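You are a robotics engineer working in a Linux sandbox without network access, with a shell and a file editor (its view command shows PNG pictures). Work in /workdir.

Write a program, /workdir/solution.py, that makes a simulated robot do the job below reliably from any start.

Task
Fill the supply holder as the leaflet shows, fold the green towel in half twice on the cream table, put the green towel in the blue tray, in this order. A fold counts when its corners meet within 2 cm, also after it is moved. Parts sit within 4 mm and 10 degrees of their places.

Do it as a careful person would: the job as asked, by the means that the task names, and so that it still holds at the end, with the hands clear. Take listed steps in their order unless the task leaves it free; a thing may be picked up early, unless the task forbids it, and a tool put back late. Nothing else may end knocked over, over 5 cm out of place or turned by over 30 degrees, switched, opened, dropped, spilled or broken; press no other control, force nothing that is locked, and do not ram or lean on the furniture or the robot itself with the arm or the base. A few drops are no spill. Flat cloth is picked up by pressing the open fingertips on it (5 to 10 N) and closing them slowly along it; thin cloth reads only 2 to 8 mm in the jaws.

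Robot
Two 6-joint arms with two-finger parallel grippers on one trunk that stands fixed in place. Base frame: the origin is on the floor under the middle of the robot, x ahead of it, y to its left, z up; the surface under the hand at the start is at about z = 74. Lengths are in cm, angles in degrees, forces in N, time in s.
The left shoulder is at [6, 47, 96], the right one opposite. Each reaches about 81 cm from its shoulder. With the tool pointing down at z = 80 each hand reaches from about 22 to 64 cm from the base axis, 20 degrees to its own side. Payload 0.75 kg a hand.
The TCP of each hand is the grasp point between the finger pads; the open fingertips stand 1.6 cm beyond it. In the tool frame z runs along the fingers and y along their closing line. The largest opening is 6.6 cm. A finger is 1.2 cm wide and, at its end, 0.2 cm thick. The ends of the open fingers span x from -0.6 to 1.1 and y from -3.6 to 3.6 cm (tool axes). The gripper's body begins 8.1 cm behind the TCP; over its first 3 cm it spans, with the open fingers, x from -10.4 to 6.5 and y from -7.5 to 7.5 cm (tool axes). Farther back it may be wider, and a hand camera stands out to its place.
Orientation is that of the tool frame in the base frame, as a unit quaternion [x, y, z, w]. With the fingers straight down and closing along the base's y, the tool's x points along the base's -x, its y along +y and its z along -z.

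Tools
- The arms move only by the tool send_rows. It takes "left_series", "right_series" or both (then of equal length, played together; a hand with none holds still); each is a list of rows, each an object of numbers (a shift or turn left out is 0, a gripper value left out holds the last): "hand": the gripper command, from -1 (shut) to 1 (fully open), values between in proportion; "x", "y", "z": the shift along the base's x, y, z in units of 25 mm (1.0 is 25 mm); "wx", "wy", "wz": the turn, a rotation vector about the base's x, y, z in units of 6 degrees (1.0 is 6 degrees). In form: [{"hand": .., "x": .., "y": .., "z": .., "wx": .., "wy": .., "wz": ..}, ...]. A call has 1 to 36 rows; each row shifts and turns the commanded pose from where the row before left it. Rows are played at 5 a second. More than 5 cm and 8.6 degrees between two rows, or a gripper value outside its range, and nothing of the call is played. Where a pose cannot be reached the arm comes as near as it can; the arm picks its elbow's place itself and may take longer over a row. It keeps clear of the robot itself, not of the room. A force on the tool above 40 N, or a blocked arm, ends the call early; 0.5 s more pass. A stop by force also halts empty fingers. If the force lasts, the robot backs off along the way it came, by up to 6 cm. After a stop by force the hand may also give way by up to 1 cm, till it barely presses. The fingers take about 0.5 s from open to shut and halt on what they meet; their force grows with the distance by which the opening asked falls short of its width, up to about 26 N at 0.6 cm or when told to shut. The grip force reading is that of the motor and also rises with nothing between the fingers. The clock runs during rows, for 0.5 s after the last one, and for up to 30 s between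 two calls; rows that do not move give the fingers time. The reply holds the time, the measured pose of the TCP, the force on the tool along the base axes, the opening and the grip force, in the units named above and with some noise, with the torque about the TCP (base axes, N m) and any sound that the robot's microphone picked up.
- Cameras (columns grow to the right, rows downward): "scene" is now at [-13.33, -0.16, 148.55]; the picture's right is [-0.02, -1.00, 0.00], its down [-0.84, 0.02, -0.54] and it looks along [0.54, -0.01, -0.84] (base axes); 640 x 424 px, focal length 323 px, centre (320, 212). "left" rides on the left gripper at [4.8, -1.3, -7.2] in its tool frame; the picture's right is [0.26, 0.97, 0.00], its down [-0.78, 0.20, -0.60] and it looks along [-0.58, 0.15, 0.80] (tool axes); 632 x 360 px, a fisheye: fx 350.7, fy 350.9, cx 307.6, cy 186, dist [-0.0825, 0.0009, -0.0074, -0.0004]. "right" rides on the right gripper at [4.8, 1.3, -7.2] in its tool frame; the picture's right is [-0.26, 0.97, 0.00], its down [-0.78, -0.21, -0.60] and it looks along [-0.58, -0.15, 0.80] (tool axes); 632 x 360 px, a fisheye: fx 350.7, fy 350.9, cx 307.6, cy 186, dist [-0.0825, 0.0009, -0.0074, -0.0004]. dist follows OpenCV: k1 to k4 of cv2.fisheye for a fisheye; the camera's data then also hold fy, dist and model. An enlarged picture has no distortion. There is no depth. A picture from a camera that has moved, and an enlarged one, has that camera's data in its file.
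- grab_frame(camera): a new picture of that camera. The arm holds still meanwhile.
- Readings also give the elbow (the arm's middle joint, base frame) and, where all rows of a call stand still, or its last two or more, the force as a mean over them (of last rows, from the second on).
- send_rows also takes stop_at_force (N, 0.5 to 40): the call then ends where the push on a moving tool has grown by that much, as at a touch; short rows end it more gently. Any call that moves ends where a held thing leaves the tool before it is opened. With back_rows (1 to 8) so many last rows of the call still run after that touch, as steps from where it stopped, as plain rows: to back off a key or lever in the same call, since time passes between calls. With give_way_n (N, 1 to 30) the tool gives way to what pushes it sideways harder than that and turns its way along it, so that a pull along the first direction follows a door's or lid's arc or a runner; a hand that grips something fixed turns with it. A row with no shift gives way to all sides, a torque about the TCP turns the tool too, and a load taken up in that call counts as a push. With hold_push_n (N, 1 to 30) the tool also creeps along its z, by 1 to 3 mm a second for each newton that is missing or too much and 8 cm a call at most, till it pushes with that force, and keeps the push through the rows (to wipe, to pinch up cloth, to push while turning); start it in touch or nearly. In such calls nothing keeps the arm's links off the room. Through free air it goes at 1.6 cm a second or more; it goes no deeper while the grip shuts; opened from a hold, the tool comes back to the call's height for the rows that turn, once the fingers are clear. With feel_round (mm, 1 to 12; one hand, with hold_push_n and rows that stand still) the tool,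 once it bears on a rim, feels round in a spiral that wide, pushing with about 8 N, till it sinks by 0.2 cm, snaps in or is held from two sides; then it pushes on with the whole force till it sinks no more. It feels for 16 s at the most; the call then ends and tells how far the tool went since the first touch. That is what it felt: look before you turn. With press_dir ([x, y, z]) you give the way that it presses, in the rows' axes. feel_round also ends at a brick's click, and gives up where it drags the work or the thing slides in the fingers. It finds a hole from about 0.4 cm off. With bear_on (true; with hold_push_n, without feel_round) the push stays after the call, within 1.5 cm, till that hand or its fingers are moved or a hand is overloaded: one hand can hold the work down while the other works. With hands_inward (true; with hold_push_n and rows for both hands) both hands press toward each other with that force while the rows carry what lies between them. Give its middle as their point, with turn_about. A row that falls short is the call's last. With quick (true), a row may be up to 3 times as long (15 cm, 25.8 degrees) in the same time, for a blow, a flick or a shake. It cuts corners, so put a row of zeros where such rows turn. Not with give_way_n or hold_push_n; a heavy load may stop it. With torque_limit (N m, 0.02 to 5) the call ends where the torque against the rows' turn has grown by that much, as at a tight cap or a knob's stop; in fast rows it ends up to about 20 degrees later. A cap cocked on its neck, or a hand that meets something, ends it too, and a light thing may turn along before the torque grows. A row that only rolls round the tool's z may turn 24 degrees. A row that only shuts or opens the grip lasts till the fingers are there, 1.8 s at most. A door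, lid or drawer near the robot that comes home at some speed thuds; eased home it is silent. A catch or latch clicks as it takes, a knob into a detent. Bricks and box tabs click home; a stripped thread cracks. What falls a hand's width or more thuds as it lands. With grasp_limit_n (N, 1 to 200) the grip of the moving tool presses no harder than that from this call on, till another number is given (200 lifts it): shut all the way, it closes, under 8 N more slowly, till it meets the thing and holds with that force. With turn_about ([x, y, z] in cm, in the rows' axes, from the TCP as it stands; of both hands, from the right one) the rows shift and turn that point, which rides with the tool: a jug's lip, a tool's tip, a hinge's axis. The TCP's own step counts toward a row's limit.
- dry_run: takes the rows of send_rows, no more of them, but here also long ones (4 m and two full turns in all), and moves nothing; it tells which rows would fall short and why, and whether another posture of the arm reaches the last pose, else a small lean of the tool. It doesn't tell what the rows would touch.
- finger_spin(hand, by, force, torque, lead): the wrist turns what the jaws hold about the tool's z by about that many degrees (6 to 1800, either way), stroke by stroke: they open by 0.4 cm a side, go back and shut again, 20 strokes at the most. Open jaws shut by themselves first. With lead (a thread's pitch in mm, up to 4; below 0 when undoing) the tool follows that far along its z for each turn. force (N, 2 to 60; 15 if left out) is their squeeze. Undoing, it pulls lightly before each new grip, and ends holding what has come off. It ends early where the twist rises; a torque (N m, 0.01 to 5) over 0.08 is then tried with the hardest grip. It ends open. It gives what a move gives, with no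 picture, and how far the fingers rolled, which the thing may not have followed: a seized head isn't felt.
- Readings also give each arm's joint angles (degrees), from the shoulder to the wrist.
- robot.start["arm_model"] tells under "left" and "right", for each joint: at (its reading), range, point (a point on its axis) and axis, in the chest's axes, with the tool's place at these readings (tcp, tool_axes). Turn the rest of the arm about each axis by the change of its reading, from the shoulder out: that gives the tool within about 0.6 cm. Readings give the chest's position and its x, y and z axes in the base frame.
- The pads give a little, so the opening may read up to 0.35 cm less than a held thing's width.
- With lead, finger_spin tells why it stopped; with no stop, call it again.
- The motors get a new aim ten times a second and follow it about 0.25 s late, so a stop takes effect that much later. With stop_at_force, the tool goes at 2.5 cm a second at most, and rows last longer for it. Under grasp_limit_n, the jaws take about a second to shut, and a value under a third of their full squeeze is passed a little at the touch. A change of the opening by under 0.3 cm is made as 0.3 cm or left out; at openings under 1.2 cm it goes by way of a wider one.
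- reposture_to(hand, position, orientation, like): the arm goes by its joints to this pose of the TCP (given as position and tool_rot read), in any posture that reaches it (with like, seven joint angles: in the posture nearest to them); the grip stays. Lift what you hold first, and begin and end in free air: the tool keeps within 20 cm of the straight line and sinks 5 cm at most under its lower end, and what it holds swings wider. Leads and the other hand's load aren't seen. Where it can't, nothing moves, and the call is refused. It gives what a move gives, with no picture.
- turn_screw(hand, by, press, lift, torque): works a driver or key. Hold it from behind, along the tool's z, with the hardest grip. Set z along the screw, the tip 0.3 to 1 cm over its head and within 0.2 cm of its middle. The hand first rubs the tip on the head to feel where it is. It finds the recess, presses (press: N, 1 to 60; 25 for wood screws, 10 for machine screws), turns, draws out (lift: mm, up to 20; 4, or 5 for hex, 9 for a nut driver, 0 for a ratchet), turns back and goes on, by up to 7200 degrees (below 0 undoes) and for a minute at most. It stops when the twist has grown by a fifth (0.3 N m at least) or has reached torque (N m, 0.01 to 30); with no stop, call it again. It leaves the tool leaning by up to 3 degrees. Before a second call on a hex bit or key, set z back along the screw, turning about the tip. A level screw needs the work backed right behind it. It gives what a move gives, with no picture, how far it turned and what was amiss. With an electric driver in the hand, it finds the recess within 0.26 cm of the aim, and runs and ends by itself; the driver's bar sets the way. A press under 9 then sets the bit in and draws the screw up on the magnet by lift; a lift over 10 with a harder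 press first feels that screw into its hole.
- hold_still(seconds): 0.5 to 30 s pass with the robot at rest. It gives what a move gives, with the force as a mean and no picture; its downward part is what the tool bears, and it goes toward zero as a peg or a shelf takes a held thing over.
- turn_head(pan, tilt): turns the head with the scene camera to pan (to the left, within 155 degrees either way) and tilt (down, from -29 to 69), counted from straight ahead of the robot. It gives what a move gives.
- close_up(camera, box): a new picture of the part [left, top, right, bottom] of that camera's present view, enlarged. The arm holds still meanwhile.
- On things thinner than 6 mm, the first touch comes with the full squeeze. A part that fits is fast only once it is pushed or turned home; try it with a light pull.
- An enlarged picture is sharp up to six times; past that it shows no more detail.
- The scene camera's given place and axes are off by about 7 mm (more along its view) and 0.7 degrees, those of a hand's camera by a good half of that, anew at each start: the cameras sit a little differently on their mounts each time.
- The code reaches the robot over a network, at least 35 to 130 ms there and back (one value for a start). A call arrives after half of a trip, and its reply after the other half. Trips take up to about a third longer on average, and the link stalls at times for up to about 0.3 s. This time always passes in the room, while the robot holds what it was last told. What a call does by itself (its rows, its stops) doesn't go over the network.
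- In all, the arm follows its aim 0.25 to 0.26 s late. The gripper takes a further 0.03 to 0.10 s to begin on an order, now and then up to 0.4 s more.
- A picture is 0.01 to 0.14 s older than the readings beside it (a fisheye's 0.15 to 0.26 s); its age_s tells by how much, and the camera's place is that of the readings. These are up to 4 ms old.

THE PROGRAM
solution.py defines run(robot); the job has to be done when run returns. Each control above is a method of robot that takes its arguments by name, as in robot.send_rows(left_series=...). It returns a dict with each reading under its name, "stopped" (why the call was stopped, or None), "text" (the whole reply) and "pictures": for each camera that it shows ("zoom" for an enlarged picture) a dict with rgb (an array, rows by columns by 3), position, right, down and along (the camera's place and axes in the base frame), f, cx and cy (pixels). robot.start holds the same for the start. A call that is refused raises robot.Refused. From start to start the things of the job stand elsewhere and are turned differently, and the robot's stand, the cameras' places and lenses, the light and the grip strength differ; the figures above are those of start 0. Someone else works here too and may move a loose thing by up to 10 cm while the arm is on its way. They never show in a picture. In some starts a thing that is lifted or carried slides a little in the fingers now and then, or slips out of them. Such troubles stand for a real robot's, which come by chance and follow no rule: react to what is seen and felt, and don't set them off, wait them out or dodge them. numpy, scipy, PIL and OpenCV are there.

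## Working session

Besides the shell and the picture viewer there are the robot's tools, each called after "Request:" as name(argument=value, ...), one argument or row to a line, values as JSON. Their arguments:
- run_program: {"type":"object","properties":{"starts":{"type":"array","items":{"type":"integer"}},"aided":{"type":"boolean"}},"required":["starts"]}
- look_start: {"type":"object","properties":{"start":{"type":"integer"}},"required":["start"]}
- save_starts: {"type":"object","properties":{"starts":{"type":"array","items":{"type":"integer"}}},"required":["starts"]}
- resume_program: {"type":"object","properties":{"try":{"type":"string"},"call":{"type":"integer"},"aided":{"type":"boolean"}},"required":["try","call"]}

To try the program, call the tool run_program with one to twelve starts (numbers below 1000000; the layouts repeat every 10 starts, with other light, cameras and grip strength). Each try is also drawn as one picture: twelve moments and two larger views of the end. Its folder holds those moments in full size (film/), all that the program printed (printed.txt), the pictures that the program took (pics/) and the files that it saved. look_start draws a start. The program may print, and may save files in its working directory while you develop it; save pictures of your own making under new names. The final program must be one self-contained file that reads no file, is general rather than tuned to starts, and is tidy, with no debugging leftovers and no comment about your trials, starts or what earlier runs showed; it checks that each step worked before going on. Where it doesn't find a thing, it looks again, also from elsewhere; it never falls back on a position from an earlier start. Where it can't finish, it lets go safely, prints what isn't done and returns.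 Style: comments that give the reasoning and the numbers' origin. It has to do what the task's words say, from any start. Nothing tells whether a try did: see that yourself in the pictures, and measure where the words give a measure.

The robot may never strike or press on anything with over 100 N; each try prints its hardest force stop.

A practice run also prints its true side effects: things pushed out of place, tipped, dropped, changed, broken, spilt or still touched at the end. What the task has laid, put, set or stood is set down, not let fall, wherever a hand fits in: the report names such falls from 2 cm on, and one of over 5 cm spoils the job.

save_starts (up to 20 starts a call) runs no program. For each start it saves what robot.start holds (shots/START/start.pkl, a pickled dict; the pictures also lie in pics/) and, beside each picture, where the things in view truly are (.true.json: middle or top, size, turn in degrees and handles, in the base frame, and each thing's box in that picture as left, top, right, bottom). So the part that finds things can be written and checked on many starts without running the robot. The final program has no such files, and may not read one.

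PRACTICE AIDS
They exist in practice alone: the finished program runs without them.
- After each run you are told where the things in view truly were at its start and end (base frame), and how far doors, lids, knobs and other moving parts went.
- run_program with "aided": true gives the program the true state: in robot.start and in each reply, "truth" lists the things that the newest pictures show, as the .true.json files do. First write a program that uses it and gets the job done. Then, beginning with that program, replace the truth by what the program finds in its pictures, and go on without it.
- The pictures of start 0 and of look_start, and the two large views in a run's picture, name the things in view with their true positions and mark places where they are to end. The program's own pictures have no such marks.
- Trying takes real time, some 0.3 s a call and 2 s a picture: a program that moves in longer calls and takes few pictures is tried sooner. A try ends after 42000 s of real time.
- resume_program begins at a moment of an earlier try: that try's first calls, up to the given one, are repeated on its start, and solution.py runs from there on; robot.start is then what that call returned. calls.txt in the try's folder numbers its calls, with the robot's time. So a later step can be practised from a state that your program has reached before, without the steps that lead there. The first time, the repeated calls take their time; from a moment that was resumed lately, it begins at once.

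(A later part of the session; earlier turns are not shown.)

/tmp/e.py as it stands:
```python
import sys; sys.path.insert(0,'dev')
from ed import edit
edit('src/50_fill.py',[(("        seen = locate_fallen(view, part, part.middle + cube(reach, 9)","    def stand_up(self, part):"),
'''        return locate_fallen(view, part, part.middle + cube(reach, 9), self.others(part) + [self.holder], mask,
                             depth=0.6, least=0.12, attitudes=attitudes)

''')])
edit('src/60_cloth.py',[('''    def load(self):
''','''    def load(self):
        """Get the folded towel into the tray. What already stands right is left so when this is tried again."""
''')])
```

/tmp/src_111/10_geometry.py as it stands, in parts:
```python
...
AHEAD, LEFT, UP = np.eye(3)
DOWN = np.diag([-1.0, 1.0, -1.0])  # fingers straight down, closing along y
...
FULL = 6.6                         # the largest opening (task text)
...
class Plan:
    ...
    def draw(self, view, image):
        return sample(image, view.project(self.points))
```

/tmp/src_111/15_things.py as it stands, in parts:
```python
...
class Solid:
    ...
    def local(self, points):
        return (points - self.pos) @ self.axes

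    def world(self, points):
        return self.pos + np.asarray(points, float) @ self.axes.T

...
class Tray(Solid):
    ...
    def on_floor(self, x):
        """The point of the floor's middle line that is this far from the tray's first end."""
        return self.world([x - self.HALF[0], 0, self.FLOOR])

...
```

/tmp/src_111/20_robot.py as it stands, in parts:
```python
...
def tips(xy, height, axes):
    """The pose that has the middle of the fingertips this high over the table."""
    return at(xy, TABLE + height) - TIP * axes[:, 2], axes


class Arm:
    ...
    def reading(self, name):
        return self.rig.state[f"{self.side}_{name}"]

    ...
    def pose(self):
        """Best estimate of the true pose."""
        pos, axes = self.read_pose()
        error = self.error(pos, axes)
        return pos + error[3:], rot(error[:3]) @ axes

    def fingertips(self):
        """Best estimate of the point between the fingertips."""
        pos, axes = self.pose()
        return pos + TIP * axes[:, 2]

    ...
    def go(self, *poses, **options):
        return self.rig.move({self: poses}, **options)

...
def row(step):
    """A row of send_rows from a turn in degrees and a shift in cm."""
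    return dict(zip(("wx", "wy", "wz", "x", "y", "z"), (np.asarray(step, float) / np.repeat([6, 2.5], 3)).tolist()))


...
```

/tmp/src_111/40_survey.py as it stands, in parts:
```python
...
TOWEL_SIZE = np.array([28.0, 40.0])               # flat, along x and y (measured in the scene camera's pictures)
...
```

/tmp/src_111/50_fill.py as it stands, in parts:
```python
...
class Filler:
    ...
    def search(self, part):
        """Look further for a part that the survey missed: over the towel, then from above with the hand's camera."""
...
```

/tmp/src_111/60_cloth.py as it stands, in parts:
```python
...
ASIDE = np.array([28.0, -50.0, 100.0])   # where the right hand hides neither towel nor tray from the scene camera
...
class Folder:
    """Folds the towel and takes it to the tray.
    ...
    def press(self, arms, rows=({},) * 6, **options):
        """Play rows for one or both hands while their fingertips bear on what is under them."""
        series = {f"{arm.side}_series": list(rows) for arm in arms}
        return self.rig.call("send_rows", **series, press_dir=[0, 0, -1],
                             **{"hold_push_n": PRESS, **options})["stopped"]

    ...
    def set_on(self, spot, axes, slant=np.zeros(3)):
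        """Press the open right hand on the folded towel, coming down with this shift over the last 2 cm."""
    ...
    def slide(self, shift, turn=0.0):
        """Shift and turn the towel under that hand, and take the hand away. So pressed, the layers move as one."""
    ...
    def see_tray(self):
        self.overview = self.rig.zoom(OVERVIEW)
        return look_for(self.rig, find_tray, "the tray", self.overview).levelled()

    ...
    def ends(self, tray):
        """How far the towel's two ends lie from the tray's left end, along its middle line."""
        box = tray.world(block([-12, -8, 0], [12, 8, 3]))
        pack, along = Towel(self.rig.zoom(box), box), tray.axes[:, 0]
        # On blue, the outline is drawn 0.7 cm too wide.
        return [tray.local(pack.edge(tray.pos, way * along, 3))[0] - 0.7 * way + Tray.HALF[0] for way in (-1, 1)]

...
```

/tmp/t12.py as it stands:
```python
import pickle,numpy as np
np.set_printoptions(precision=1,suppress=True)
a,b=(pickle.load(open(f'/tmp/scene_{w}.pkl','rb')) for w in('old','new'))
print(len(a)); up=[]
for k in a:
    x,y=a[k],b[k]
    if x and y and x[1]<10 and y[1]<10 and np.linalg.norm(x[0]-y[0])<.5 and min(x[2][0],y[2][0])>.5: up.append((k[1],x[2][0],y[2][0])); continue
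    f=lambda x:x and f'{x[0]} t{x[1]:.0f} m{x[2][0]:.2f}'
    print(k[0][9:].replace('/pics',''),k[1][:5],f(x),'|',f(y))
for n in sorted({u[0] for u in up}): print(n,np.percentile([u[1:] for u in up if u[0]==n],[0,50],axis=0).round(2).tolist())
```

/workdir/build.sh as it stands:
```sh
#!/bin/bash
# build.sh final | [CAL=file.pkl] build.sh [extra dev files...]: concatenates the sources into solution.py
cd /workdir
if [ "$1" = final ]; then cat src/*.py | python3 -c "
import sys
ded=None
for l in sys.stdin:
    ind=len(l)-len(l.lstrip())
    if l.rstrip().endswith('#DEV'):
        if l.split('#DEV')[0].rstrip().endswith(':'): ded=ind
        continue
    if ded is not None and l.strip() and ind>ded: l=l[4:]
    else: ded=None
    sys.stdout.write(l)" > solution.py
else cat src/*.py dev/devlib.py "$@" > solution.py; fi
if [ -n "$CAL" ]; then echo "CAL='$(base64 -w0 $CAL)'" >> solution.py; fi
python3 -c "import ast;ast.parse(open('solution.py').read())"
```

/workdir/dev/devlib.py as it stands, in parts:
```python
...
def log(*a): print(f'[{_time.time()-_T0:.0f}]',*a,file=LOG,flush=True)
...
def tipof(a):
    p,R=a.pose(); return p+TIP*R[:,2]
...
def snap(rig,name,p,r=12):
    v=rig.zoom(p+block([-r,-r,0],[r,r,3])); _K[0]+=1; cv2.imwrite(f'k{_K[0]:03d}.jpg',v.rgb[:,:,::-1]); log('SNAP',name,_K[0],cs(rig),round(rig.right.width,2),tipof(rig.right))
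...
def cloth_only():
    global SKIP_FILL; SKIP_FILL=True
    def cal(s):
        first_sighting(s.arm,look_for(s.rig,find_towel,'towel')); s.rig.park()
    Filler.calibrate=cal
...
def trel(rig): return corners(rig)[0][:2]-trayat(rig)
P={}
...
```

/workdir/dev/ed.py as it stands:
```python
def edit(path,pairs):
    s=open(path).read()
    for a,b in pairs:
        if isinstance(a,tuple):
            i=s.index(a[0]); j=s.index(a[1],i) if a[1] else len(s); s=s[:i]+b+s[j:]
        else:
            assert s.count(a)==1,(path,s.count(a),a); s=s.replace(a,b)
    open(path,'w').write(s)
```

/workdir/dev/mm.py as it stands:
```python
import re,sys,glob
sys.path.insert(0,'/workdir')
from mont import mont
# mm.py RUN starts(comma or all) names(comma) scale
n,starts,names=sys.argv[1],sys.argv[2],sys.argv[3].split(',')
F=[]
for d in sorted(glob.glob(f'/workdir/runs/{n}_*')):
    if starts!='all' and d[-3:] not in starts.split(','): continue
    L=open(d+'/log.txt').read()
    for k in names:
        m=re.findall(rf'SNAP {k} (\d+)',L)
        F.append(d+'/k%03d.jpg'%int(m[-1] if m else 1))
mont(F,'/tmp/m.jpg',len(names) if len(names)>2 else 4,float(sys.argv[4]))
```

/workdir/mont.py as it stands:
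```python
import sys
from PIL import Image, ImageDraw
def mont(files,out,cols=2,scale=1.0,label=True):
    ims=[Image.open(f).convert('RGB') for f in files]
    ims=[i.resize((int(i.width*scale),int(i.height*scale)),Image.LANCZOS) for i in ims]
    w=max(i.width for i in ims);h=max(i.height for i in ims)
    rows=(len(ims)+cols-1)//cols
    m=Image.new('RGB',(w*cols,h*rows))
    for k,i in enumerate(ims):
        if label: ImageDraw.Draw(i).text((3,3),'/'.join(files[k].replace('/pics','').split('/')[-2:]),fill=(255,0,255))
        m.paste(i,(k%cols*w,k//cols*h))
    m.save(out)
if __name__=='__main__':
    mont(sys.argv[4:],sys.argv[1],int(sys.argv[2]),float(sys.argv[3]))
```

```bash
cd /workdir && ls runs/112_start704/*.jpg | head -20 | tr '\n' ' '; grep -n -E "SNAP|SEEN|down|turn|SW|guided|before pat|tip" runs/112_start704/log.txt | head -30 | cut -c1-230; python3 dev/mm.py 112 704,700 HUNG,LET,PAT_mid 1.0
```

```text
runs/112_start704/k001.jpg runs/112_start704/k002.jpg runs/112_start704/k003.jpg runs/112_start704/k004.jpg runs/112_start704/k005.jpg runs/112_start704/k006.jpg runs/112_start704/k007.jpg runs/112_start704/k008.jpg runs/112_start704/k009.jpg runs/112_start704/k010.jpg runs/112_start704/k011.jpg runs/112_start704/k012.jpg runs/112_start704/k013.jpg runs/112_start704/k014.jpg runs/112_start704/k015.jpg runs/112_start704/k016.jpg runs/112_start704/k017.jpg runs/112_start704/k018.jpg runs/112_start704/k019.jpg runs/112_start704/k020.jpg 1:[0] VAR {'seq': ('len', 'acr', 'mid', 'tip'), 'tray': 'len', 'over': -0.5}
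6:[30] SEEN flat [28.93 40.37] [ 32.7  18.7  35.9 -21.4  63.9 -20.1  60.2  19.9] [31.8, 18.6, 74.1]+[[3.0, -40.0, 0.0], [30.7, -38.9, 0.0], [27.7, 1.1, 0.0]] max 49.6 top 74.2
26:[198] SEEN folded once [15.52 40.01] [ 33.1  22.4  34.  -19.   48.1 -18.6  47.3  21.2] [32.3, 22.3, 74.2]+[[0.0, -40.0, 0.1], [0.4, -41.3, -0.1], [0.2, -1.3, -0.1]] max 41.3 top 75.6
27:[266] SEEN folded once [14.87 40.06] [ 33.1  22.4  34.1 -18.8  48.1 -18.3  47.4  21.3] [32.3, 22.4, 74.1]+[[0.2, -40.0, 0.1], [0.5, -41.3, 0.1], [0.2, -1.5, 0.0]] max 41.3 top 75.4
30:[285]   SW level w 6.07 tilt 1.5 in 5.31 out -0.76 F 4.6 15.6 T 0.2
32:[305]   SW end w 0.59 tilt 8.9 in 5.53 out 4.95 F 2.0 12.6 T 0.02
35:[349]   guided [39.97 -3.74 74.52] [-3.7, 7.1, 7.0]
36:[366] SNAP HUNG 4 [34.0, 1.2, 74.2]+[[-2.0, -28.9, 19.9], [0.6, -33.0, 15.6], [0.2, -1.3, -0.1]] max 36.5 top 94.1 0.27 [ 38.8  -27.23  90.36]
39:[367]   turn -9.3 end [41.18 -0.34 74.  ]
42:[386]   down [-0.78 -3.5   1.61]
43:[395]    tip [40.61 -3.91 74.62] [-2.1, -0.2, 6.2]
44:[403]    tip [41.5  -1.44 74.65] [-2.0, -5.2, 8.7] None
45:[411] SNAP LET 6 [34.8, 1.8, 74.2]+[[0.1, -2.1, 1.3], [-0.6, -1.3, 1.3], [0.1, -1.3, -0.1]] max 2.5 top 76.5 0.0 [ 37.35 -21.86  88.88]
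46:[412]   before pat [36.81 -0.19 74.  ] [34.8, 1.8, 74.2]+[[0.1, -2.1, 1.3], [-0.6, -1.3, 1.3], [0.1, -1.3, -0.1]] max 2.5 top 76.5
48:[439] SEEN folded twice [14.77 20.1 ] [ 35.9   2.1  31.4 -17.8  45.7 -20.   49.   -0.6] [34.8, 2.0, 74.3]+[[0.1, -1.7, 0.1], [-0.5, -0.3, 0.2], [0.2, -1.3, -0.2]] max 1.7 top 76.3
49:[459] SNAP on_len 8 [35.0, 2.3, 74.2]+[[0.0, -1.8, 0.0], [-0.6, -0.4, 0.3], [0.1, -1.4, -0.2]] max 1.8 top 76.3 6.43 [34.64 -2.95 74.58]
50:[464] SNAP PAT_len 9 [34.9, 2.1, 74.3]+[[0.0, -1.8, 0.1], [-0.7, -0.4, 0.2], [0.1, -1.3, -0.2]] max 1.8 top 76.3 6.41 [34.84 -2.71 81.39]
51:[484] SNAP on_acr 10 [35.0, 2.2, 74.3]+[[0.1, -1.7, 0.0], [-0.4, -0.3, 0.2], [0.1, -1.3, -0.2]] max 1.7 top 76.4 5.6 [38.08 -0.53 74.62]
52:[489] SNAP PAT_acr 11 [34.8, 2.1, 74.3]+[[0.0, -1.8, 0.1], [-0.3, -0.4, 0.2], [0.1, -1.3, -0.2]] max 1.8 top 76.2 5.62 [37.95 -0.35 81.19]
53:[511] SNAP on_mid 12 [34.9, 2.1, 74.3]+[[-0.6, -3.7, 0.2], [-0.9, -0.3, 0.0], [0.1, -1.4, -0.2]] max 3.8 top 76.7 6.41 [40.23 -4.08 74.62]
54:[517] SNAP PAT_mid 13 [34.7, 2.0, 74.2]+[[-0.6, -3.8, 0.2], [-0.9, -0.4, 0.1], [0.1, -1.4, -0.1]] max 3.9 top 76.2 6.41 [40.49 -3.93 81.32]
55:[527] SNAP on_tip 14 [34.8, 2.1, 74.1]+[[-0.7, -3.8, 0.2], [-1.0, -0.4, -0.1], [0.1, -1.3, -0.1]] max 3.9 top 76.3 0.0 [34.33  0.99 74.41]
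56:[532] SNAP PAT_tip 15 [34.8, 2.1, 74.2]+[[-0.7, -3.8, 0.2], [-1.1, -0.6, 0.2], [0.1, -1.4, -0.1]] max 3.9 top 76.2 0.0 [34.35  0.93 80.99]
57:[536] SEEN folded twice [15.   20.17] [ 34.9   1.6  31.2 -17.9  45.6 -19.8  48.9  -0.5] [34.8, 2.1, 74.2]+[[-0.7, -3.8, 0.2], [-1.1, -0.6, 0.2], [0.1, -1.4, -0.1]] max 3.9 top 76.2
59:[571] SNAP pressed 17 [35.0, 2.3, 74.2]+[[-0.7, -3.8, 0.2], [-1.0, -0.8, 0.2], [0.1, -1.4, -0.1]] max 3.9 top 76.0 6.61 [40.44 -8.69 74.52]
61:[609] SEEN folded twice [15.05 20.17] [34.1 11.5 33.4 -8.3 48.  -7.9 48.2 11.6] [33.9, 12.0, 74.2]+[[-0.1, -3.7, 0.2], [-0.9, -0.7, 0.2], [0.4, -1.3, -0.1]] max 3.7 top 76.1
67:[627] SNAP led 21 [33.9, 12.0, 74.2]+[[-0.1, -3.7, 0.2], [-0.9, -0.7, 0.2], [0.4, -1.3, -0.1]] max 3.7 top 76.1 0.25 [ 31.23 -25.75  76.19]
70:[634] SEEN folded twice [15.01 20.17] [34.1 11.5 33.4 -8.3 48.2 -7.8 48.2 11.6] [33.9, 12.0, 74.2]+[[-0.1, -3.7, 0.2], [-0.9, -0.7, 0.2], [0.4, -1.3, -0.1]] max 3.7 top 76.1
74:[706]   SW level w 5.29 tilt 4.5 in 4.63 out -0.64 F 7.6 17.0 T 0.39
76:[734]   SW end w 1.03 tilt 7.7 in 5.13 out 4.11 F 7.5 15.9 T -0.13
```

View /tmp/m.jpg

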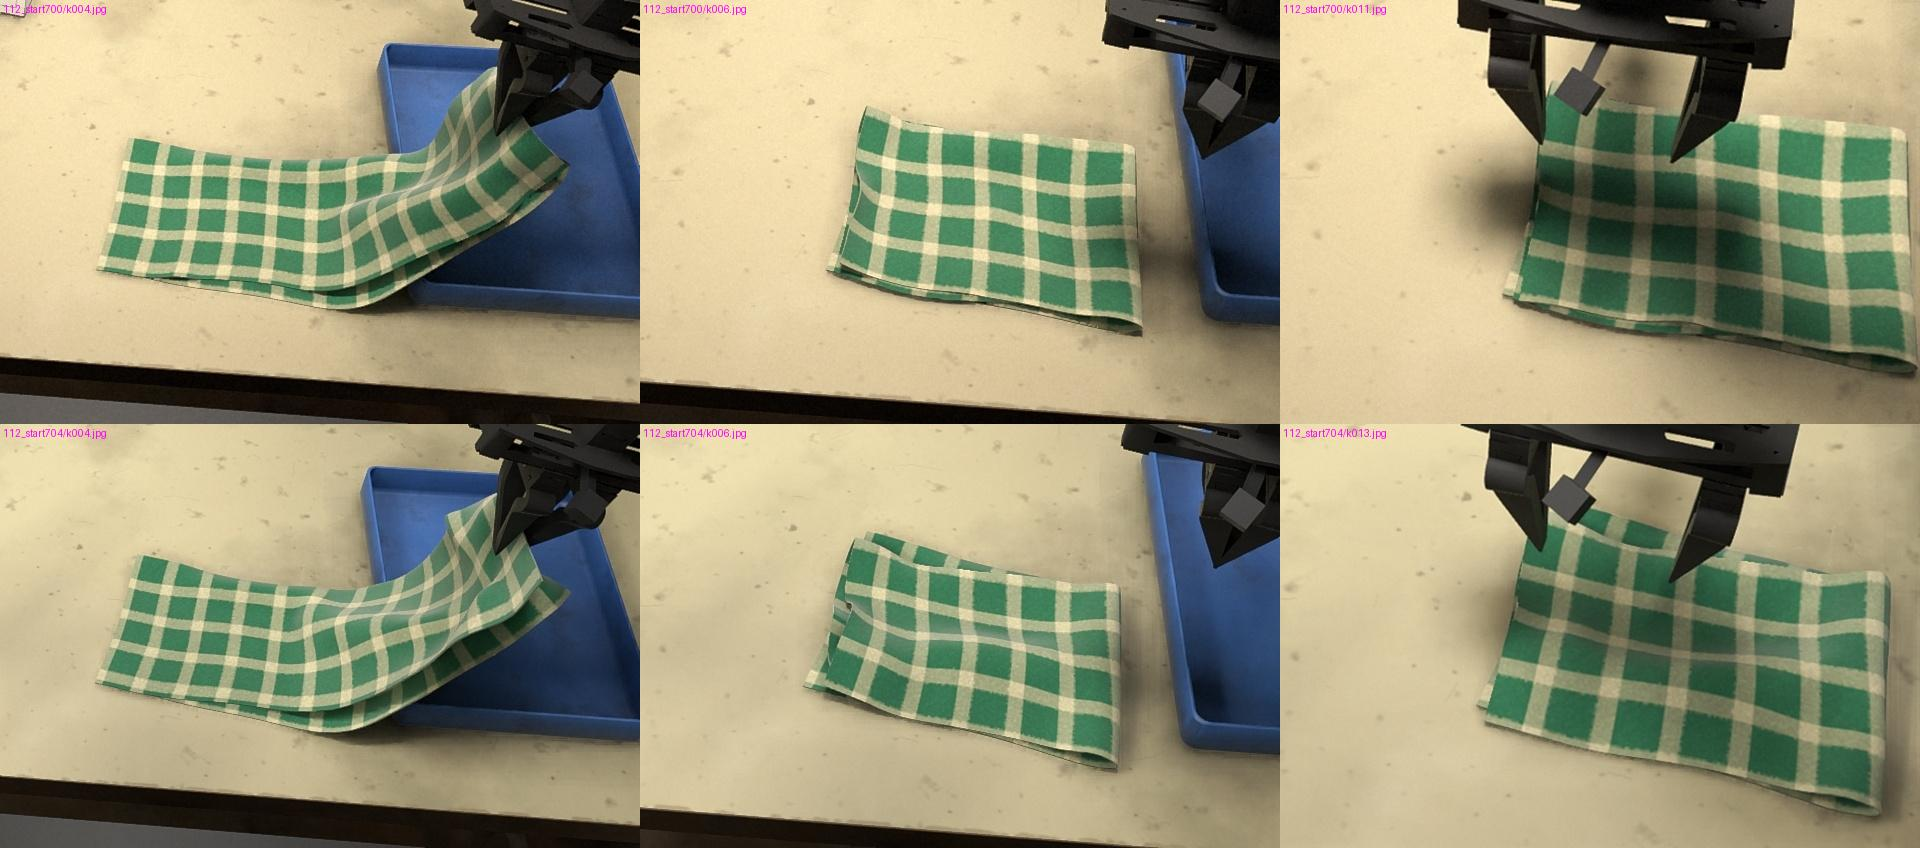

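```bash
cd /workdir && cat > dev/t14.py <<'EOF'
import glob,re,sys,numpy as np
def C(l):
    m=re.search(r'(\[[^\[\]]*\])\+(\[\[.*\]\]) max (\S+) top (\S+)',l); return (np.array(eval(m.group(2))),m.group(3),np.array(eval(m.group(1)))) if m else None
f=lambda c:' '.join('%4.1f'%v for v in c)
rows=[]
for n in sys.argv[1:]:
  for d in sorted(glob.glob(f'runs/{n}_*')):
    try: L=open(d+'/log.txt').read().split('\n')
    except: continue
    g=lambda p,k=0:([l for l in L if p in l] or [''])[k]
    if not g('SNAP HUNG') or not C(g('SNAP HUNG')) or not g('SEEN folded twice'): continue
    v=lambda l,k:float(re.search(rf' {k} (\S+)',l).group(1))
    a,b=g('SW level'),g('SW end'); h=C(g('SNAP HUNG')); t=C(g('SEEN folded twice')); le=C(g('SNAP LET'))
    hl=g('SNAP HUNG').split('top')[1]; w=float(hl.split()[1]); tip=np.array([float(x) for x in re.findall(r'-?\d+\.\d*',hl.split('[')[1])])
    c1,c2=h[2]+h[0][0]-tip,h[2]+h[0][1]-tip
    rows.append((v(b,'in'),f"{d[5:8]} {d[-3:]} in {v(a,'in'):.2f} {v(b,'in'):.2f} w {v(b,'w'):.2f} {w:.2f} turn {v(g('  turn'),'turn'):5.1f} C1 {f(c1)} C2 {f(c2)} | LET {le[1]} | y {f(t[0][:,1])} x {f(t[0][:,0])} z {f(t[0][:2,2])} = {t[1]}"))
for r in sorted(rows): print(r[1])
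EOF
python3 dev/t14.py 104 105 106 107 108 109 112
```

```text
108 610 in 5.16 5.08 w 0.29 0.26 turn  -5.2 C1 -5.3 -4.5  1.0 C2 -3.8 -5.3 -1.1 | LET 1.6 | y -0.2 -0.7 -1.3 x  0.0 -0.3  0.1 z  0.2  0.9 = 1.3
109 623 in 5.21 5.08 w 0.26 0.25 turn  -5.2 C1 -4.1 -4.1  0.7 C2 -2.8 -4.9 -1.0 | LET 1.3 | y -0.1 -0.5 -1.3 x  0.0 -0.2  0.2 z  0.2  0.6 = 1.3
112 702 in 5.20 5.12 w 0.25 0.24 turn  -7.2 C1 -4.7 -3.3  1.2 C2 -3.3 -4.0 -1.2 | LET 1.9 | y  0.5 -0.2 -1.3 x  0.4  0.3  0.2 z  0.2  0.7 = 1.8
112 717 in 5.18 5.18 w 0.32 0.32 turn  -4.1 C1 -5.6 -3.4  1.0 C2 -4.0 -3.3 -0.8 | LET 1.9 | y -0.6 -0.8 -1.4 x  0.0  0.6  0.5 z  0.2  0.9 = 1.5
109 615 in 5.21 5.20 w 0.29 0.27 turn  -3.1 C1 -4.1 -2.1  1.4 C2 -2.4 -2.0 -0.7 | LET 2.0 | y  0.2 -0.3 -1.4 x  0.5  0.6  0.5 z  0.2  1.5 = 1.9
104 464 in 5.17 5.21 w 0.26 0.25 turn  -7.2 C1 -2.5 -3.9  0.7 C2 -1.3 -4.6 -1.1 | LET 2.0 | y  0.0 -0.5 -1.5 x  0.1  0.1  0.1 z  0.2  1.1 = 1.5
104 466 in 5.32 5.22 w 0.29 0.29 turn  -7.2 C1 -3.4 -2.8  0.7 C2 -1.9 -3.6 -1.2 | LET 1.3 | y -0.6 -1.0 -1.3 x -0.2  0.1 -0.1 z  0.3  0.9 = 1.3
107 601 in 5.23 5.23 w 0.28 0.24 turn  -5.2 C1 -4.4 -3.0  1.4 C2 -2.8 -3.0 -0.4 | LET 2.0 | y  0.1 -0.1 -1.4 x  0.7  0.8  0.3 z  0.2  1.1 = 1.8
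105 477 in 5.18 5.24 w 0.65 0.27 turn  -3.1 C1 -3.2 -3.1  0.8 C2 -2.0 -3.9 -0.5 | LET 2.6 | y -0.9 -1.2 -1.3 x -0.2 -0.2  0.5 z  0.2  0.7 = 1.4
112 701 in 5.14 5.24 w 0.27 0.23 turn  -4.1 C1 -5.7 -2.8  1.3 C2 -4.1 -3.7 -0.9 | LET 1.4 | y  0.1 -0.4 -1.2 x  0.4  0.1  0.3 z  0.2  0.9 = 1.3
108 612 in 5.44 5.29 w 0.27 0.27 turn  -4.1 C1 -4.9 -4.1  1.3 C2 -2.9 -4.2 -0.9 | LET 2.1 | y -0.4 -0.7 -1.4 x  0.2  0.1  0.4 z  0.2  1.2 = 1.5
109 628 in 5.19 5.29 w 0.26 0.26 turn  -6.2 C1 -3.6 -4.7  0.6 C2 -2.1 -5.5 -1.1 | LET 1.4 | y -0.2 -0.6 -1.3 x  0.0 -0.1  0.1 z  0.2  0.8 = 1.3
109 637 in 5.10 5.29 w 0.34 0.34 turn  -7.2 C1 -4.2 -4.0  1.0 C2 -2.4 -4.6 -1.2 | LET 2.2 | y -0.6 -1.0 -1.5 x -0.1 -0.2  0.1 z  0.3  1.0 = 1.5
105 473 in 5.15 5.30 w 0.67 0.26 turn  -4.1 C1 -4.7 -3.3  1.2 C2 -3.2 -4.6 -0.7 | LET 1.3 | y -0.4 -0.8 -1.3 x -0.3 -0.5  0.2 z  0.1  0.6 = 1.3
106 491 in 5.23 5.30 w 0.59 0.28 turn  -6.2 C1 -2.6 -1.9  1.4 C2 -0.5 -2.0 -0.6 | LET 2.0 | y -0.4 -0.6 -1.3 x  0.2  0.5  0.1 z  0.2  1.1 = 1.4
107 493 in 5.28 5.32 w 0.27 0.27 turn  -6.2 C1 -5.2 -2.5  1.7 C2 -3.3 -3.1 -0.8 | LET 1.9 | y -0.5 -0.9 -1.4 x  0.3  0.4  0.2 z  0.2  1.2 = 1.6
107 497 in 5.20 5.34 w 0.26 0.26 turn  -6.2 C1 -4.2 -3.9  1.0 C2 -2.5 -4.2 -1.3 | LET 1.9 | y -0.3 -0.8 -1.5 x  0.2  0.1  0.2 z  0.2  0.9 = 1.5
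104 463 in 5.23 5.35 w 0.27 0.27 turn  -6.2 C1 -4.2 -4.0  1.6 C2 -2.2 -4.7 -1.6 | LET 2.2 | y -0.3 -0.9 -1.4 x -0.1 -0.4  0.1 z  0.2  1.1 = 1.5
106 483 in 5.31 5.36 w 0.30 0.27 turn  -5.2 C1 -4.3 -4.0  1.7 C2 -2.9 -4.2 -0.3 | LET 1.8 | y -0.1 -0.6 -1.5 x  0.3  0.2  0.3 z  0.2  1.2 = 1.6
105 478 in 5.19 5.37 w 0.27 0.27 turn  -4.1 C1 -4.6 -2.7  0.9 C2 -3.1 -3.4 -0.9 | LET 1.7 | y  0.0 -0.5 -1.3 x  0.5  0.2  0.1 z  0.2  1.1 = 1.4
108 614 in 5.31 5.37 w 0.30 0.28 turn  -6.2 C1 -4.0 -4.2  1.4 C2 -2.2 -4.7 -1.2 | LET 1.9 | y -0.3 -0.7 -1.2 x  0.3  0.1  0.3 z  0.2  0.9 = 1.2
104 460 in 5.14 5.40 w 0.29 0.26 turn  -5.2 C1 -4.5 -4.2  1.6 C2 -3.0 -5.5 -0.9 | LET 1.6 | y -0.1 -0.6 -1.3 x  0.0 -0.3  0.1 z  0.2  0.9 = 1.3
108 613 in 5.17 5.40 w 0.28 0.26 turn  -2.0 C1 -4.7 -2.5  1.6 C2 -2.8 -3.6 -1.4 | LET 1.5 | y -0.3 -0.8 -1.3 x  0.0 -0.3  0.5 z  0.3  0.8 = 1.4
105 476 in 5.26 5.41 w 0.28 0.28 turn  -5.2 C1 -4.5 -3.9  1.4 C2 -3.4 -5.0 -0.9 | LET 2.2 | y -0.4 -0.7 -1.5 x  0.5  0.3  0.3 z  0.2  1.1 = 1.5
107 492 in 5.23 5.41 w 0.34 0.31 turn  -6.2 C1 -3.6 -2.0  1.5 C2 -1.8 -2.2 -0.6 | LET 1.8 | y -0.7 -0.9 -1.5 x  0.2  0.3  0.2 z  0.2  0.9 = 1.5
106 480 in 5.23 5.45 w 0.27 0.25 turn  -6.2 C1 -5.0 -1.6  1.7 C2 -2.5 -2.7 -1.6 | LET 2.0 | y -0.2 -0.7 -1.3 x  0.2  0.0  0.2 z  0.2  1.1 = 1.4
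105 475 in 5.24 5.46 w 0.30 0.28 turn  -5.2 C1 -4.1 -2.9  1.6 C2 -2.5 -3.0 -0.5 | LET 2.0 | y  0.1 -0.3 -1.5 x  0.3  0.4  0.1 z  0.2  1.4 = 1.9
109 627 in 5.20 5.47 w 0.59 0.27 turn  -7.2 C1 -5.9 -4.6  1.2 C2 -3.8 -4.6 -1.0 | LET 1.7 | y -0.5 -0.9 -1.3 x -0.1  0.2  0.3 z  0.1  1.1 = 1.4
107 496 in 5.24 5.48 w 0.27 0.27 turn  -4.1 C1 -5.5 -3.6  1.6 C2 -3.5 -5.0 -1.1 | LET 2.0 | y  0.0 -0.6 -1.2 x  0.7  0.4  0.5 z  0.2  1.1 = 1.3
109 619 in 5.28 5.48 w 0.31 0.27 turn  -6.2 C1 -4.8 -2.9  1.8 C2 -3.3 -3.4 -0.8 | LET 2.0 | y  0.3 -0.1 -1.2 x  0.5  0.5  0.3 z  0.2  1.3 = 1.8
112 709 in 5.17 5.48 w 0.74 0.25 turn  -5.2 C1 -5.0 -2.8  1.8 C2 -2.9 -4.6 -1.1 | LET 1.8 | y -0.7 -1.1 -1.4 x -0.2 -0.4  0.2 z  0.2  0.7 = 1.4
106 482 in 5.34 5.49 w 0.43 0.25 turn  -2.0 C1 -5.1 -2.6  1.1 C2 -3.0 -2.7 -1.3 | LET 2.2 | y -0.6 -1.0 -1.5 x -0.2 -0.1  0.2 z  0.3  1.0 = 1.5
106 484 in 5.17 5.49 w 0.29 0.27 turn  -4.1 C1 -5.4 -3.8  1.4 C2 -3.7 -3.9 -0.8 | LET 2.2 | y -0.3 -0.8 -1.4 x  0.3  0.3  0.4 z  0.2  1.1 = 1.5
105 479 in 5.30 5.50 w 0.29 0.27 turn  -5.2 C1 -5.0 -2.2  1.6 C2 -3.1 -2.8 -0.9 | LET 2.0 | y -0.8 -1.2 -1.3 x  0.2  0.3  0.2 z  0.2  1.2 = 1.7
104 461 in 5.14 5.51 w 0.26 0.26 turn  -5.2 C1 -3.8 -2.8  1.5 C2 -1.9 -4.2 -1.2 | LET 1.4 | y -0.4 -0.8 -1.4 x  0.4  0.2  0.1 z  0.2  0.6 = 1.4
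104 467 in 5.22 5.51 w 0.76 0.24 turn  -5.2 C1 -5.7 -3.1  1.1 C2 -4.2 -3.1 -0.9 | LET 1.7 | y -0.6 -0.9 -1.2 x  0.3  0.4  0.2 z  0.3  1.0 = 1.4
104 465 in 5.20 5.52 w 0.28 0.25 turn  -6.2 C1 -5.2 -1.6  1.5 C2 -3.3 -2.0 -0.8 | LET 1.8 | y  0.1 -0.4 -1.3 x  0.9  0.7  0.2 z  0.2  1.0 = 1.6
105 469 in 5.16 5.53 w 0.29 0.27 turn  -8.3 C1 -4.1 -2.2  1.9 C2 -2.4 -3.0 -0.8 | LET 2.0 | y -0.5 -0.9 -1.4 x  0.4  0.5  0.0 z  0.2  1.2 = 1.6
107 602 in 5.32 5.53 w 0.42 0.30 turn  -5.2 C1 -4.5 -3.5  1.6 C2 -3.0 -3.7 -0.7 | LET 1.8 | y -0.4 -0.7 -1.3 x  0.4  0.6  0.3 z  0.2  1.1 = 1.4
108 617 in 5.21 5.53 w 0.38 0.32 turn  -4.1 C1 -7.1 -3.6  1.2 C2 -5.4 -3.7 -1.0 | LET 2.2 | y -0.6 -0.9 -1.3 x  0.2  0.2  0.4 z  0.2  1.0 = 1.4
112 704 in 5.31 5.53 w 0.59 0.27 turn  -9.3 C1 -6.8 -0.5  3.7 C2 -4.2 -4.6 -0.6 | LET 2.5 | y -1.7 -0.3 -1.3 x  0.1 -0.5  0.2 z  0.1  0.2 = 1.7
105 468 in 5.29 5.56 w 0.31 0.26 turn  -4.1 C1 -5.5 -4.4  1.5 C2 -4.0 -4.5 -0.6 | LET 2.0 | y -0.4 -0.9 -1.3 x  0.5  0.5  0.3 z  0.2  1.3 = 1.7
107 600 in 5.29 5.56 w 0.27 0.27 turn  -5.2 C1 -4.1 -4.2  1.4 C2 -2.7 -4.1 -0.5 | LET 2.1 | y  0.1 -0.4 -1.3 x  0.6  0.8  0.3 z  0.2  1.4 = 1.8
105 471 in 5.28 5.57 w 0.29 0.27 turn  -3.1 C1 -4.9 -3.7  1.2 C2 -3.5 -4.6 -0.6 | LET 1.4 | y -0.3 -0.7 -1.4 x  0.4  0.1  0.2 z  0.2  0.9 = 1.4
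105 472 in 5.14 5.57 w 0.34 0.31 turn  -3.1 C1 -4.4 -2.6  1.2 C2 -3.2 -3.4 -0.4 | LET 1.8 | y -0.6 -1.1 -1.5 x -0.2 -0.3  0.3 z  0.3  0.9 = 1.5
108 603 in 5.54 5.57 w 0.27 0.27 turn  -3.1 C1 -3.8 -4.3  1.4 C2 -1.8 -4.3 -0.6 | LET 1.9 | y  0.1 -0.4 -1.3 x  0.3  0.4  0.4 z  0.1  1.1 = 1.6
109 618 in 5.28 5.58 w 0.26 0.26 turn  -6.2 C1 -4.1 -3.5  1.2 C2 -2.7 -4.5 -0.8 | LET 1.7 | y  0.2 -0.3 -1.2 x  0.4  0.0  0.3 z  0.2  0.9 = 1.4
109 622 in 5.44 5.58 w 0.25 0.25 turn  -4.1 C1 -4.1 -2.6  1.5 C2 -2.6 -3.9 -0.5 | LET 2.0 | y  0.4 -0.9 -1.5 x  1.0  0.5  0.6 z  0.2  0.9 = 2.0
106 486 in 5.21 5.59 w 0.42 0.32 turn  -3.1 C1 -2.6 -2.6  1.4 C2 -0.5 -2.8 -0.9 | LET 2.1 | y -0.6 -0.8 -1.1 x  0.7  0.9  0.6 z  0.3  1.1 = 1.6
108 604 in 5.16 5.59 w 0.27 0.25 turn  -5.2 C1 -3.9 -0.9  1.6 C2 -1.7 -1.7 -1.1 | LET 2.5 | y -0.9 -1.1 -1.3 x -0.4 -0.2  0.2 z  0.3  0.9 = 1.4
112 712 in 5.44 5.59 w 0.27 0.27 turn  -3.1 C1 -5.0 -3.8  1.6 C2 -3.4 -3.8 -0.4 | LET 1.9 | y  0.3 -0.2 -1.3 x  0.7  0.8  0.4 z  0.2  1.1 = 1.7
104 462 in 5.31 5.60 w 0.34 0.32 turn  -4.1 C1 -4.3 -2.8  1.5 C2 -2.6 -2.9 -0.5 | LET 2.2 | y -0.7 -1.0 -1.4 x  0.0  0.2  0.4 z  0.3  1.2 = 1.6
112 700 in 5.27 5.62 w 0.28 0.28 turn  -8.3 C1 -4.5 -2.5  0.9 C2 -3.0 -3.6 -0.9 | LET 1.6 | y -0.5 -0.8 -1.3 x -0.2 -0.3  0.1 z  0.2  0.7 = 1.3
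112 708 in 5.29 5.62 w 0.26 0.24 turn  -4.1 C1 -5.4 -5.0  0.6 C2 -3.8 -5.6 -1.3 | LET 1.6 | y -0.6 -1.1 -1.4 x -0.1 -0.2  0.2 z  0.3  0.8 = 1.4
105 470 in 5.49 5.65 w 0.27 0.27 turn  -5.2 C1 -4.5 -2.4  1.9 C2 -2.9 -3.2 -0.7 | LET 1.9 | y -0.5 -1.0 -1.5 x  0.1  0.1  0.1 z  0.2  1.1 = 1.5
106 485 in 5.15 5.65 w 0.74 0.26 turn  -5.2 C1 -3.2 -2.5  1.3 C2 -1.1 -3.9 -1.2 | LET 1.3 | y -0.2 -0.5 -1.2 x -0.1 -0.3  0.2 z  0.1  0.6 = 1.2
109 620 in 5.44 5.65 w 0.27 0.27 turn  -5.2 C1 -4.7 -3.1  2.0 C2 -3.4 -3.8 -0.4 | LET 1.8 | y -0.1 -0.5 -1.3 x  0.2  0.3  0.3 z  0.2  1.2 = 1.5
106 488 in 5.20 5.66 w 0.28 0.25 turn  -7.2 C1 -6.0 -3.3  1.2 C2 -4.2 -3.5 -1.0 | LET 2.3 | y  0.1 -0.4 -1.4 x  0.4  0.3  0.2 z  0.1  1.3 = 1.7
108 611 in 5.21 5.66 w 0.28 0.28 turn  -5.2 C1 -4.1 -2.7  1.7 C2 -2.5 -2.9 -0.4 | LET 1.7 | y -0.5 -0.8 -1.3 x  0.3  0.4  0.2 z  0.2  1.1 = 1.4
107 607 in 5.46 5.67 w 0.70 0.28 turn  -5.2 C1 -4.8 -2.6  1.2 C2 -3.5 -3.8 -0.9 | LET 2.0 | y -0.7 -0.9 -1.2 x -0.1 -0.3  0.4 z  0.2  0.8 = 1.3
112 706 in 5.55 5.68 w 0.31 0.28 turn  -8.3 C1 -2.5 -3.1  1.3 C2 -1.0 -3.4 -0.8 | LET 2.1 | y -0.6 -1.0 -1.4 x  0.4  0.5  0.0 z  0.2  1.2 = 1.6
107 498 in 5.28 5.69 w 0.66 0.24 turn  -6.2 C1 -4.5 -4.6  0.7 C2 -2.5 -4.9 -1.7 | LET 2.1 | y  0.0 -0.3 -1.3 x  0.2  0.1  0.2 z  0.2  1.0 = 1.5
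108 609 in 5.35 5.69 w 0.79 0.26 turn  -2.0 C1 -5.5 -4.8  0.6 C2 -4.8 -5.6 -0.6 | LET 1.9 | y -0.2 -0.6 -1.5 x -0.2 -0.2  0.5 z  0.1  1.0 = 1.6
112 705 in 5.25 5.69 w 0.68 0.27 turn  -4.1 C1 -4.8 -2.4  1.0 C2 -3.2 -3.4 -0.6 | LET 1.4 | y -0.4 -0.8 -1.3 x  0.1 -0.1  0.1 z  0.3  0.8 = 1.3
108 605 in 5.25 5.72 w 0.28 0.25 turn  -5.2 C1 -3.6 -3.1  1.4 C2 -2.0 -3.5 -1.2 | LET 1.5 | y -0.2 -0.6 -1.5 x  0.1 -0.2  0.2 z  0.2  0.9 = 1.5
109 616 in 5.48 5.72 w 0.28 0.27 turn  -4.1 C1 -3.3 -4.5  1.0 C2 -1.3 -4.7 -1.5 | LET 1.9 | y -0.2 -0.6 -1.3 x  0.2  0.2  0.3 z  0.1  0.9 = 1.3
109 624 in 5.53 5.73 w 0.65 0.29 turn  -5.2 C1 -3.8 -2.2  1.8 C2 -1.5 -4.3 -0.8 | LET 1.7 | y -0.4 -0.9 -1.5 x -0.2 -0.3  0.2 z  0.2  1.0 = 1.5
106 481 in 5.41 5.75 w 0.53 0.26 turn  -6.2 C1 -5.0 -2.1  1.5 C2 -3.4 -2.1 -0.4 | LET 2.1 | y  0.0 -0.5 -1.4 x  0.8  1.1  0.3 z  0.2  1.3 = 1.8
106 487 in 5.18 5.75 w 0.34 0.31 turn  -6.2 C1 -6.4 -2.8  1.3 C2 -4.8 -2.9 -0.7 | LET 2.2 | y -0.9 -1.2 -1.4 x  0.2  0.3  0.3 z  0.2  1.1 = 1.7
107 495 in 5.31 5.75 w 0.26 0.26 turn  -6.2 C1 -5.2 -3.6  1.4 C2 -2.8 -5.4 -1.1 | LET 1.5 | y -0.4 -0.8 -1.3 x  0.0 -0.1  0.1 z  0.3  0.8 = 1.3
107 494 in 5.41 5.78 w 0.40 0.28 turn  -9.3 C1 -3.4 -3.5  0.6 C2 -1.8 -4.3 -1.3 | LET 1.6 | y -0.1 -0.6 -1.7 x -0.2 -0.3 -0.2 z  0.2  0.8 = 1.7
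105 474 in 5.50 5.79 w 0.26 0.24 turn  -5.2 C1 -6.4  1.1  3.2 C2 -3.6 -3.9 -1.0 | LET 6.4 | y -1.7 -0.9 -1.3 x  6.4  0.2  0.3 z  0.3  0.5 = 6.6
108 606 in 5.33 5.80 w 0.63 0.24 turn  -6.2 C1 -5.0 -3.6  1.6 C2 -2.7 -5.4 -0.6 | LET 2.0 | y  0.2 -0.3 -1.3 x  0.5  0.2  0.2 z  0.2  0.9 = 1.6
109 621 in 5.51 5.80 w 0.33 0.30 turn  -5.2 C1 -4.4 -1.8  1.6 C2 -3.0 -1.9 -0.4 | LET 1.9 | y -0.5 -0.8 -1.4 x  0.1  0.2  0.3 z  0.3  1.1 = 1.4
106 490 in 5.39 5.83 w 0.61 0.25 turn  -4.1 C1 -4.6 -3.1  1.6 C2 -1.8 -4.8 -1.4 | LET 1.4 | y -0.2 -0.7 -1.3 x  0.2 -0.1  0.1 z  0.2  0.7 = 1.3
112 707 in 5.40 5.88 w 0.66 0.27 turn  -6.2 C1 -5.3 -3.5  1.7 C2 -4.1 -4.5 -0.9 | LET 1.5 | y -0.3  0.1 -1.2 x  0.5  1.1  0.6 z  0.2  1.0 = 1.8
112 703 in 5.56 5.89 w 0.60 0.24 turn  -5.2 C1 -5.0 -3.3  1.2 C2 -2.7 -5.1 -0.7 | LET 1.9 | y -0.5 -0.8 -1.3 x -0.3 -0.5  0.4 z  0.1  0.7 = 1.4
107 499 in 5.37 5.90 w 0.63 0.26 turn  -2.0 C1 -3.8 -3.8  0.9 C2 -2.1 -4.4 -1.1 | LET 1.6 | y -0.2 -0.5 -1.3 x  0.0 -0.2  0.6 z  0.1  0.8 = 1.5
106 489 in 5.37 5.94 w 0.75 0.26 turn  -8.3 C1 -4.2 -3.7  1.0 C2 -3.2 -5.0 -0.6 | LET 1.9 | y  0.0 -0.3 -1.4 x -0.1 -0.2  0.2 z  0.2  1.0 = 1.6
108 608 in 5.43 5.96 w 0.63 0.27 turn  -6.2 C1 -4.1 -4.3  0.6 C2 -3.2 -5.1 -0.5 | LET 1.4 | y -0.7 -1.0 -1.3 x -0.2 -0.4  0.1 z  0.3  0.6 = 1.3
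```

```bash
cd /workdir; python3 dev/t12.py 112 'dr6|dr8|dr10' | awk '/^7/{printf "\n%s ",$1} /dr/{printf "%s z0 %s z2 %s | ",$1,$(NF-4),$(NF-8)}'; echo; grep -h "  end " runs/112_*/log.txt | awk '{printf "%.1f ",$3}'; echo
cat > dev/exp64.py <<'EOF'
_run=run
def record(*a,**k): pass
def draw_in(self, tray):
    guide, arm = self.arms
    axes, along, end = tray.axes @ DOWN, tray.axes[:, 0], self.ends(tray)[1]
    log('  end',-end)
    spot = tray.on_floor(max(end - 4.3, 6.5))
    arm.go(tips(spot + 4 * along, 12, axes), speed=17, opening=FULL)
    self.set_on(spot, axes, -2.5 * along)
    point, slanted = guide.fingertips(), guide.pose()[1]
    wall=tray.world([-13,0,0]); D=26.5-end+0.6
    def pull(d,step=0.55):
        n=int(np.ceil(d/step)); self.press([arm],[row(np.r_[0,0,0,d/n*along])]*n+[{}],hold_push_n=8,bear_on=True)
    if P['mode']=='fast':
        guide.go(tips(point + LEFT, 5, slanted), tips(point + 10 * LEFT, 14, slanted), guide.ready, speed=17)
        t=self.rig.state['t']; p0=tipof(arm); pull(D,4.0); log('  fast',self.rig.state['t']-t,tipof(arm)-p0,D,self.rig.state['stopped'])
        tcp, axes = arm.pose(); arm.go((tcp + 8 * UP, axes), (ASIDE, axes), speed=17)
    else:
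        guide.go(tips(point + LEFT, 5, slanted), tips(point+LEFT, 7.5, slanted), speed=12)
        d1=17.5-end; pull(d1); snap(self.rig,'dr1',wall,11)
        fence=point+(P['gin']-(point-wall)@along)*along
        guide.go(tips(fence,7.5,slanted),tips(fence,P['gz'],slanted),speed=8)
        log('  fence',tray.local(tipof(guide)),guide.reading('force'),self.rig.state['stopped'])
        snap(self.rig,'dr2',wall,11)
        pull(2.5); snap(self.rig,'dr3',wall,11)
        pull(1.5); snap(self.rig,'dr4',wall,11)
        self.slide((D-d1-4-0.6)*along)
        guide.go(tips(fence,7.5,slanted), tips(point + 10 * LEFT, 14, slanted), guide.ready, speed=17)
    snap(self.rig,'drawn',tray.pos,15)
Folder.draw_in=draw_in
def square_up(self):
    for _ in range(4):
        tray = self.see_tray()
        (gap, end), along = self.ends(tray), tray.axes[:, 0]
        log('  ENDS',gap,end,13-trel(self.rig)[1])
        self.set_on(tray.on_floor(max(end - 6, 6.5)), tray.axes @ DOWN)
        if end > TOWEL_SIZE[1] / 2 + 1.3:
            self.slide((20.5-end) * along)
            snap(self.rig,'squared',tray.pos,15); log('  GAP',13-trel(self.rig)[1])
            return
        self.slide((24.5 - end) * along)
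Folder.square_up=square_up
def run(robot):
    P.update(draw(robot,mode=['fast','guard','guard'],gin=[3.0],gz=[2.5,3.2]))
    log('VAR',P)
    cloth_only(); return _run(robot)
EOF
./build.sh dev/exp64.py && python3 dev/mock.py && sed "s/mode=\['fast','guard','guard'\]/mode=['fast']/" dev/exp64.py > /tmp/e.py && ./build.sh /tmp/e.py && python3 dev/mock.py && sed "s/mode=\['fast','guard','guard'\]/mode=['guard']/" dev/exp64.py > /tmp/e.py && ./build.sh /tmp/e.py && python3 dev/mock.py && ./build.sh dev/exp64.py
```

```text
700 dr6 z0 0.1 z2 1.3 | dr8 z0 0.9 z2 2.7 | dr10 z0 4.9 z2 0.0 | 
701 dr6 z0 0.1 z2 1.7 | dr8 z0 1.0 z2 3.0 | dr10 z0 5.1 z2 -3.1 | 
702 dr6 z0 0.1 z2 1.4 | dr8 z0 0.7 z2 3.0 | dr10 z0 5.5 z2 -4.0 | 
703 dr6 z0 0.1 z2 1.6 | dr8 z0 0.8 z2 3.1 | dr10 z0 5.1 z2 -3.4 | 
704 dr6 z0 0.1 z2 0.0 | dr8 z0 0.2 z2 2.2 | dr10 z0 3.4 z2 0.8 | 
705 dr6 z0 0.1 z2 1.9 | dr8 z0 0.2 z2 4.1 | dr10 z0 5.9 z2 -1.7 | 
706 dr6 z0 0.1 z2 1.0 | dr8 z0 0.1 z2 2.8 | dr10 z0 5.7 z2 -0.7 | 
707 dr6 z0 0.3 z2 1.2 | dr8 z0 2.3 z2 1.5 | dr10 z0 4.4 z2 -2.2 | 
708 dr6 z0 0.1 z2 1.0 | dr8 z0 0.3 z2 3.3 | dr10 z0 5.9 z2 -4.0 | 
709 dr6 z0 0.1 z2 2.0 | dr8 z0 0.7 z2 3.7 | dr10 z0 5.6 z2 -4.2 | 
712 dr6 z0 0.1 z2 1.7 | dr8 z0 1.1 z2 3.2 | dr10 z0 5.0 z2 -2.1 | 
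717 dr6 z0 0.1 z2 1.7 | dr8 z0 1.2 z2 2.6 | dr10 z0 5.4 z2 -0.4 | 
-10.6 -11.8 -10.8 -10.7 -11.4 -11.3 -11.9 -11.3 -10.3 -11.0 -10.0 -10.9 
All done.
mock ok, calls 204
All done.
mock ok, calls 195
All done.
mock ok, calls 204
```

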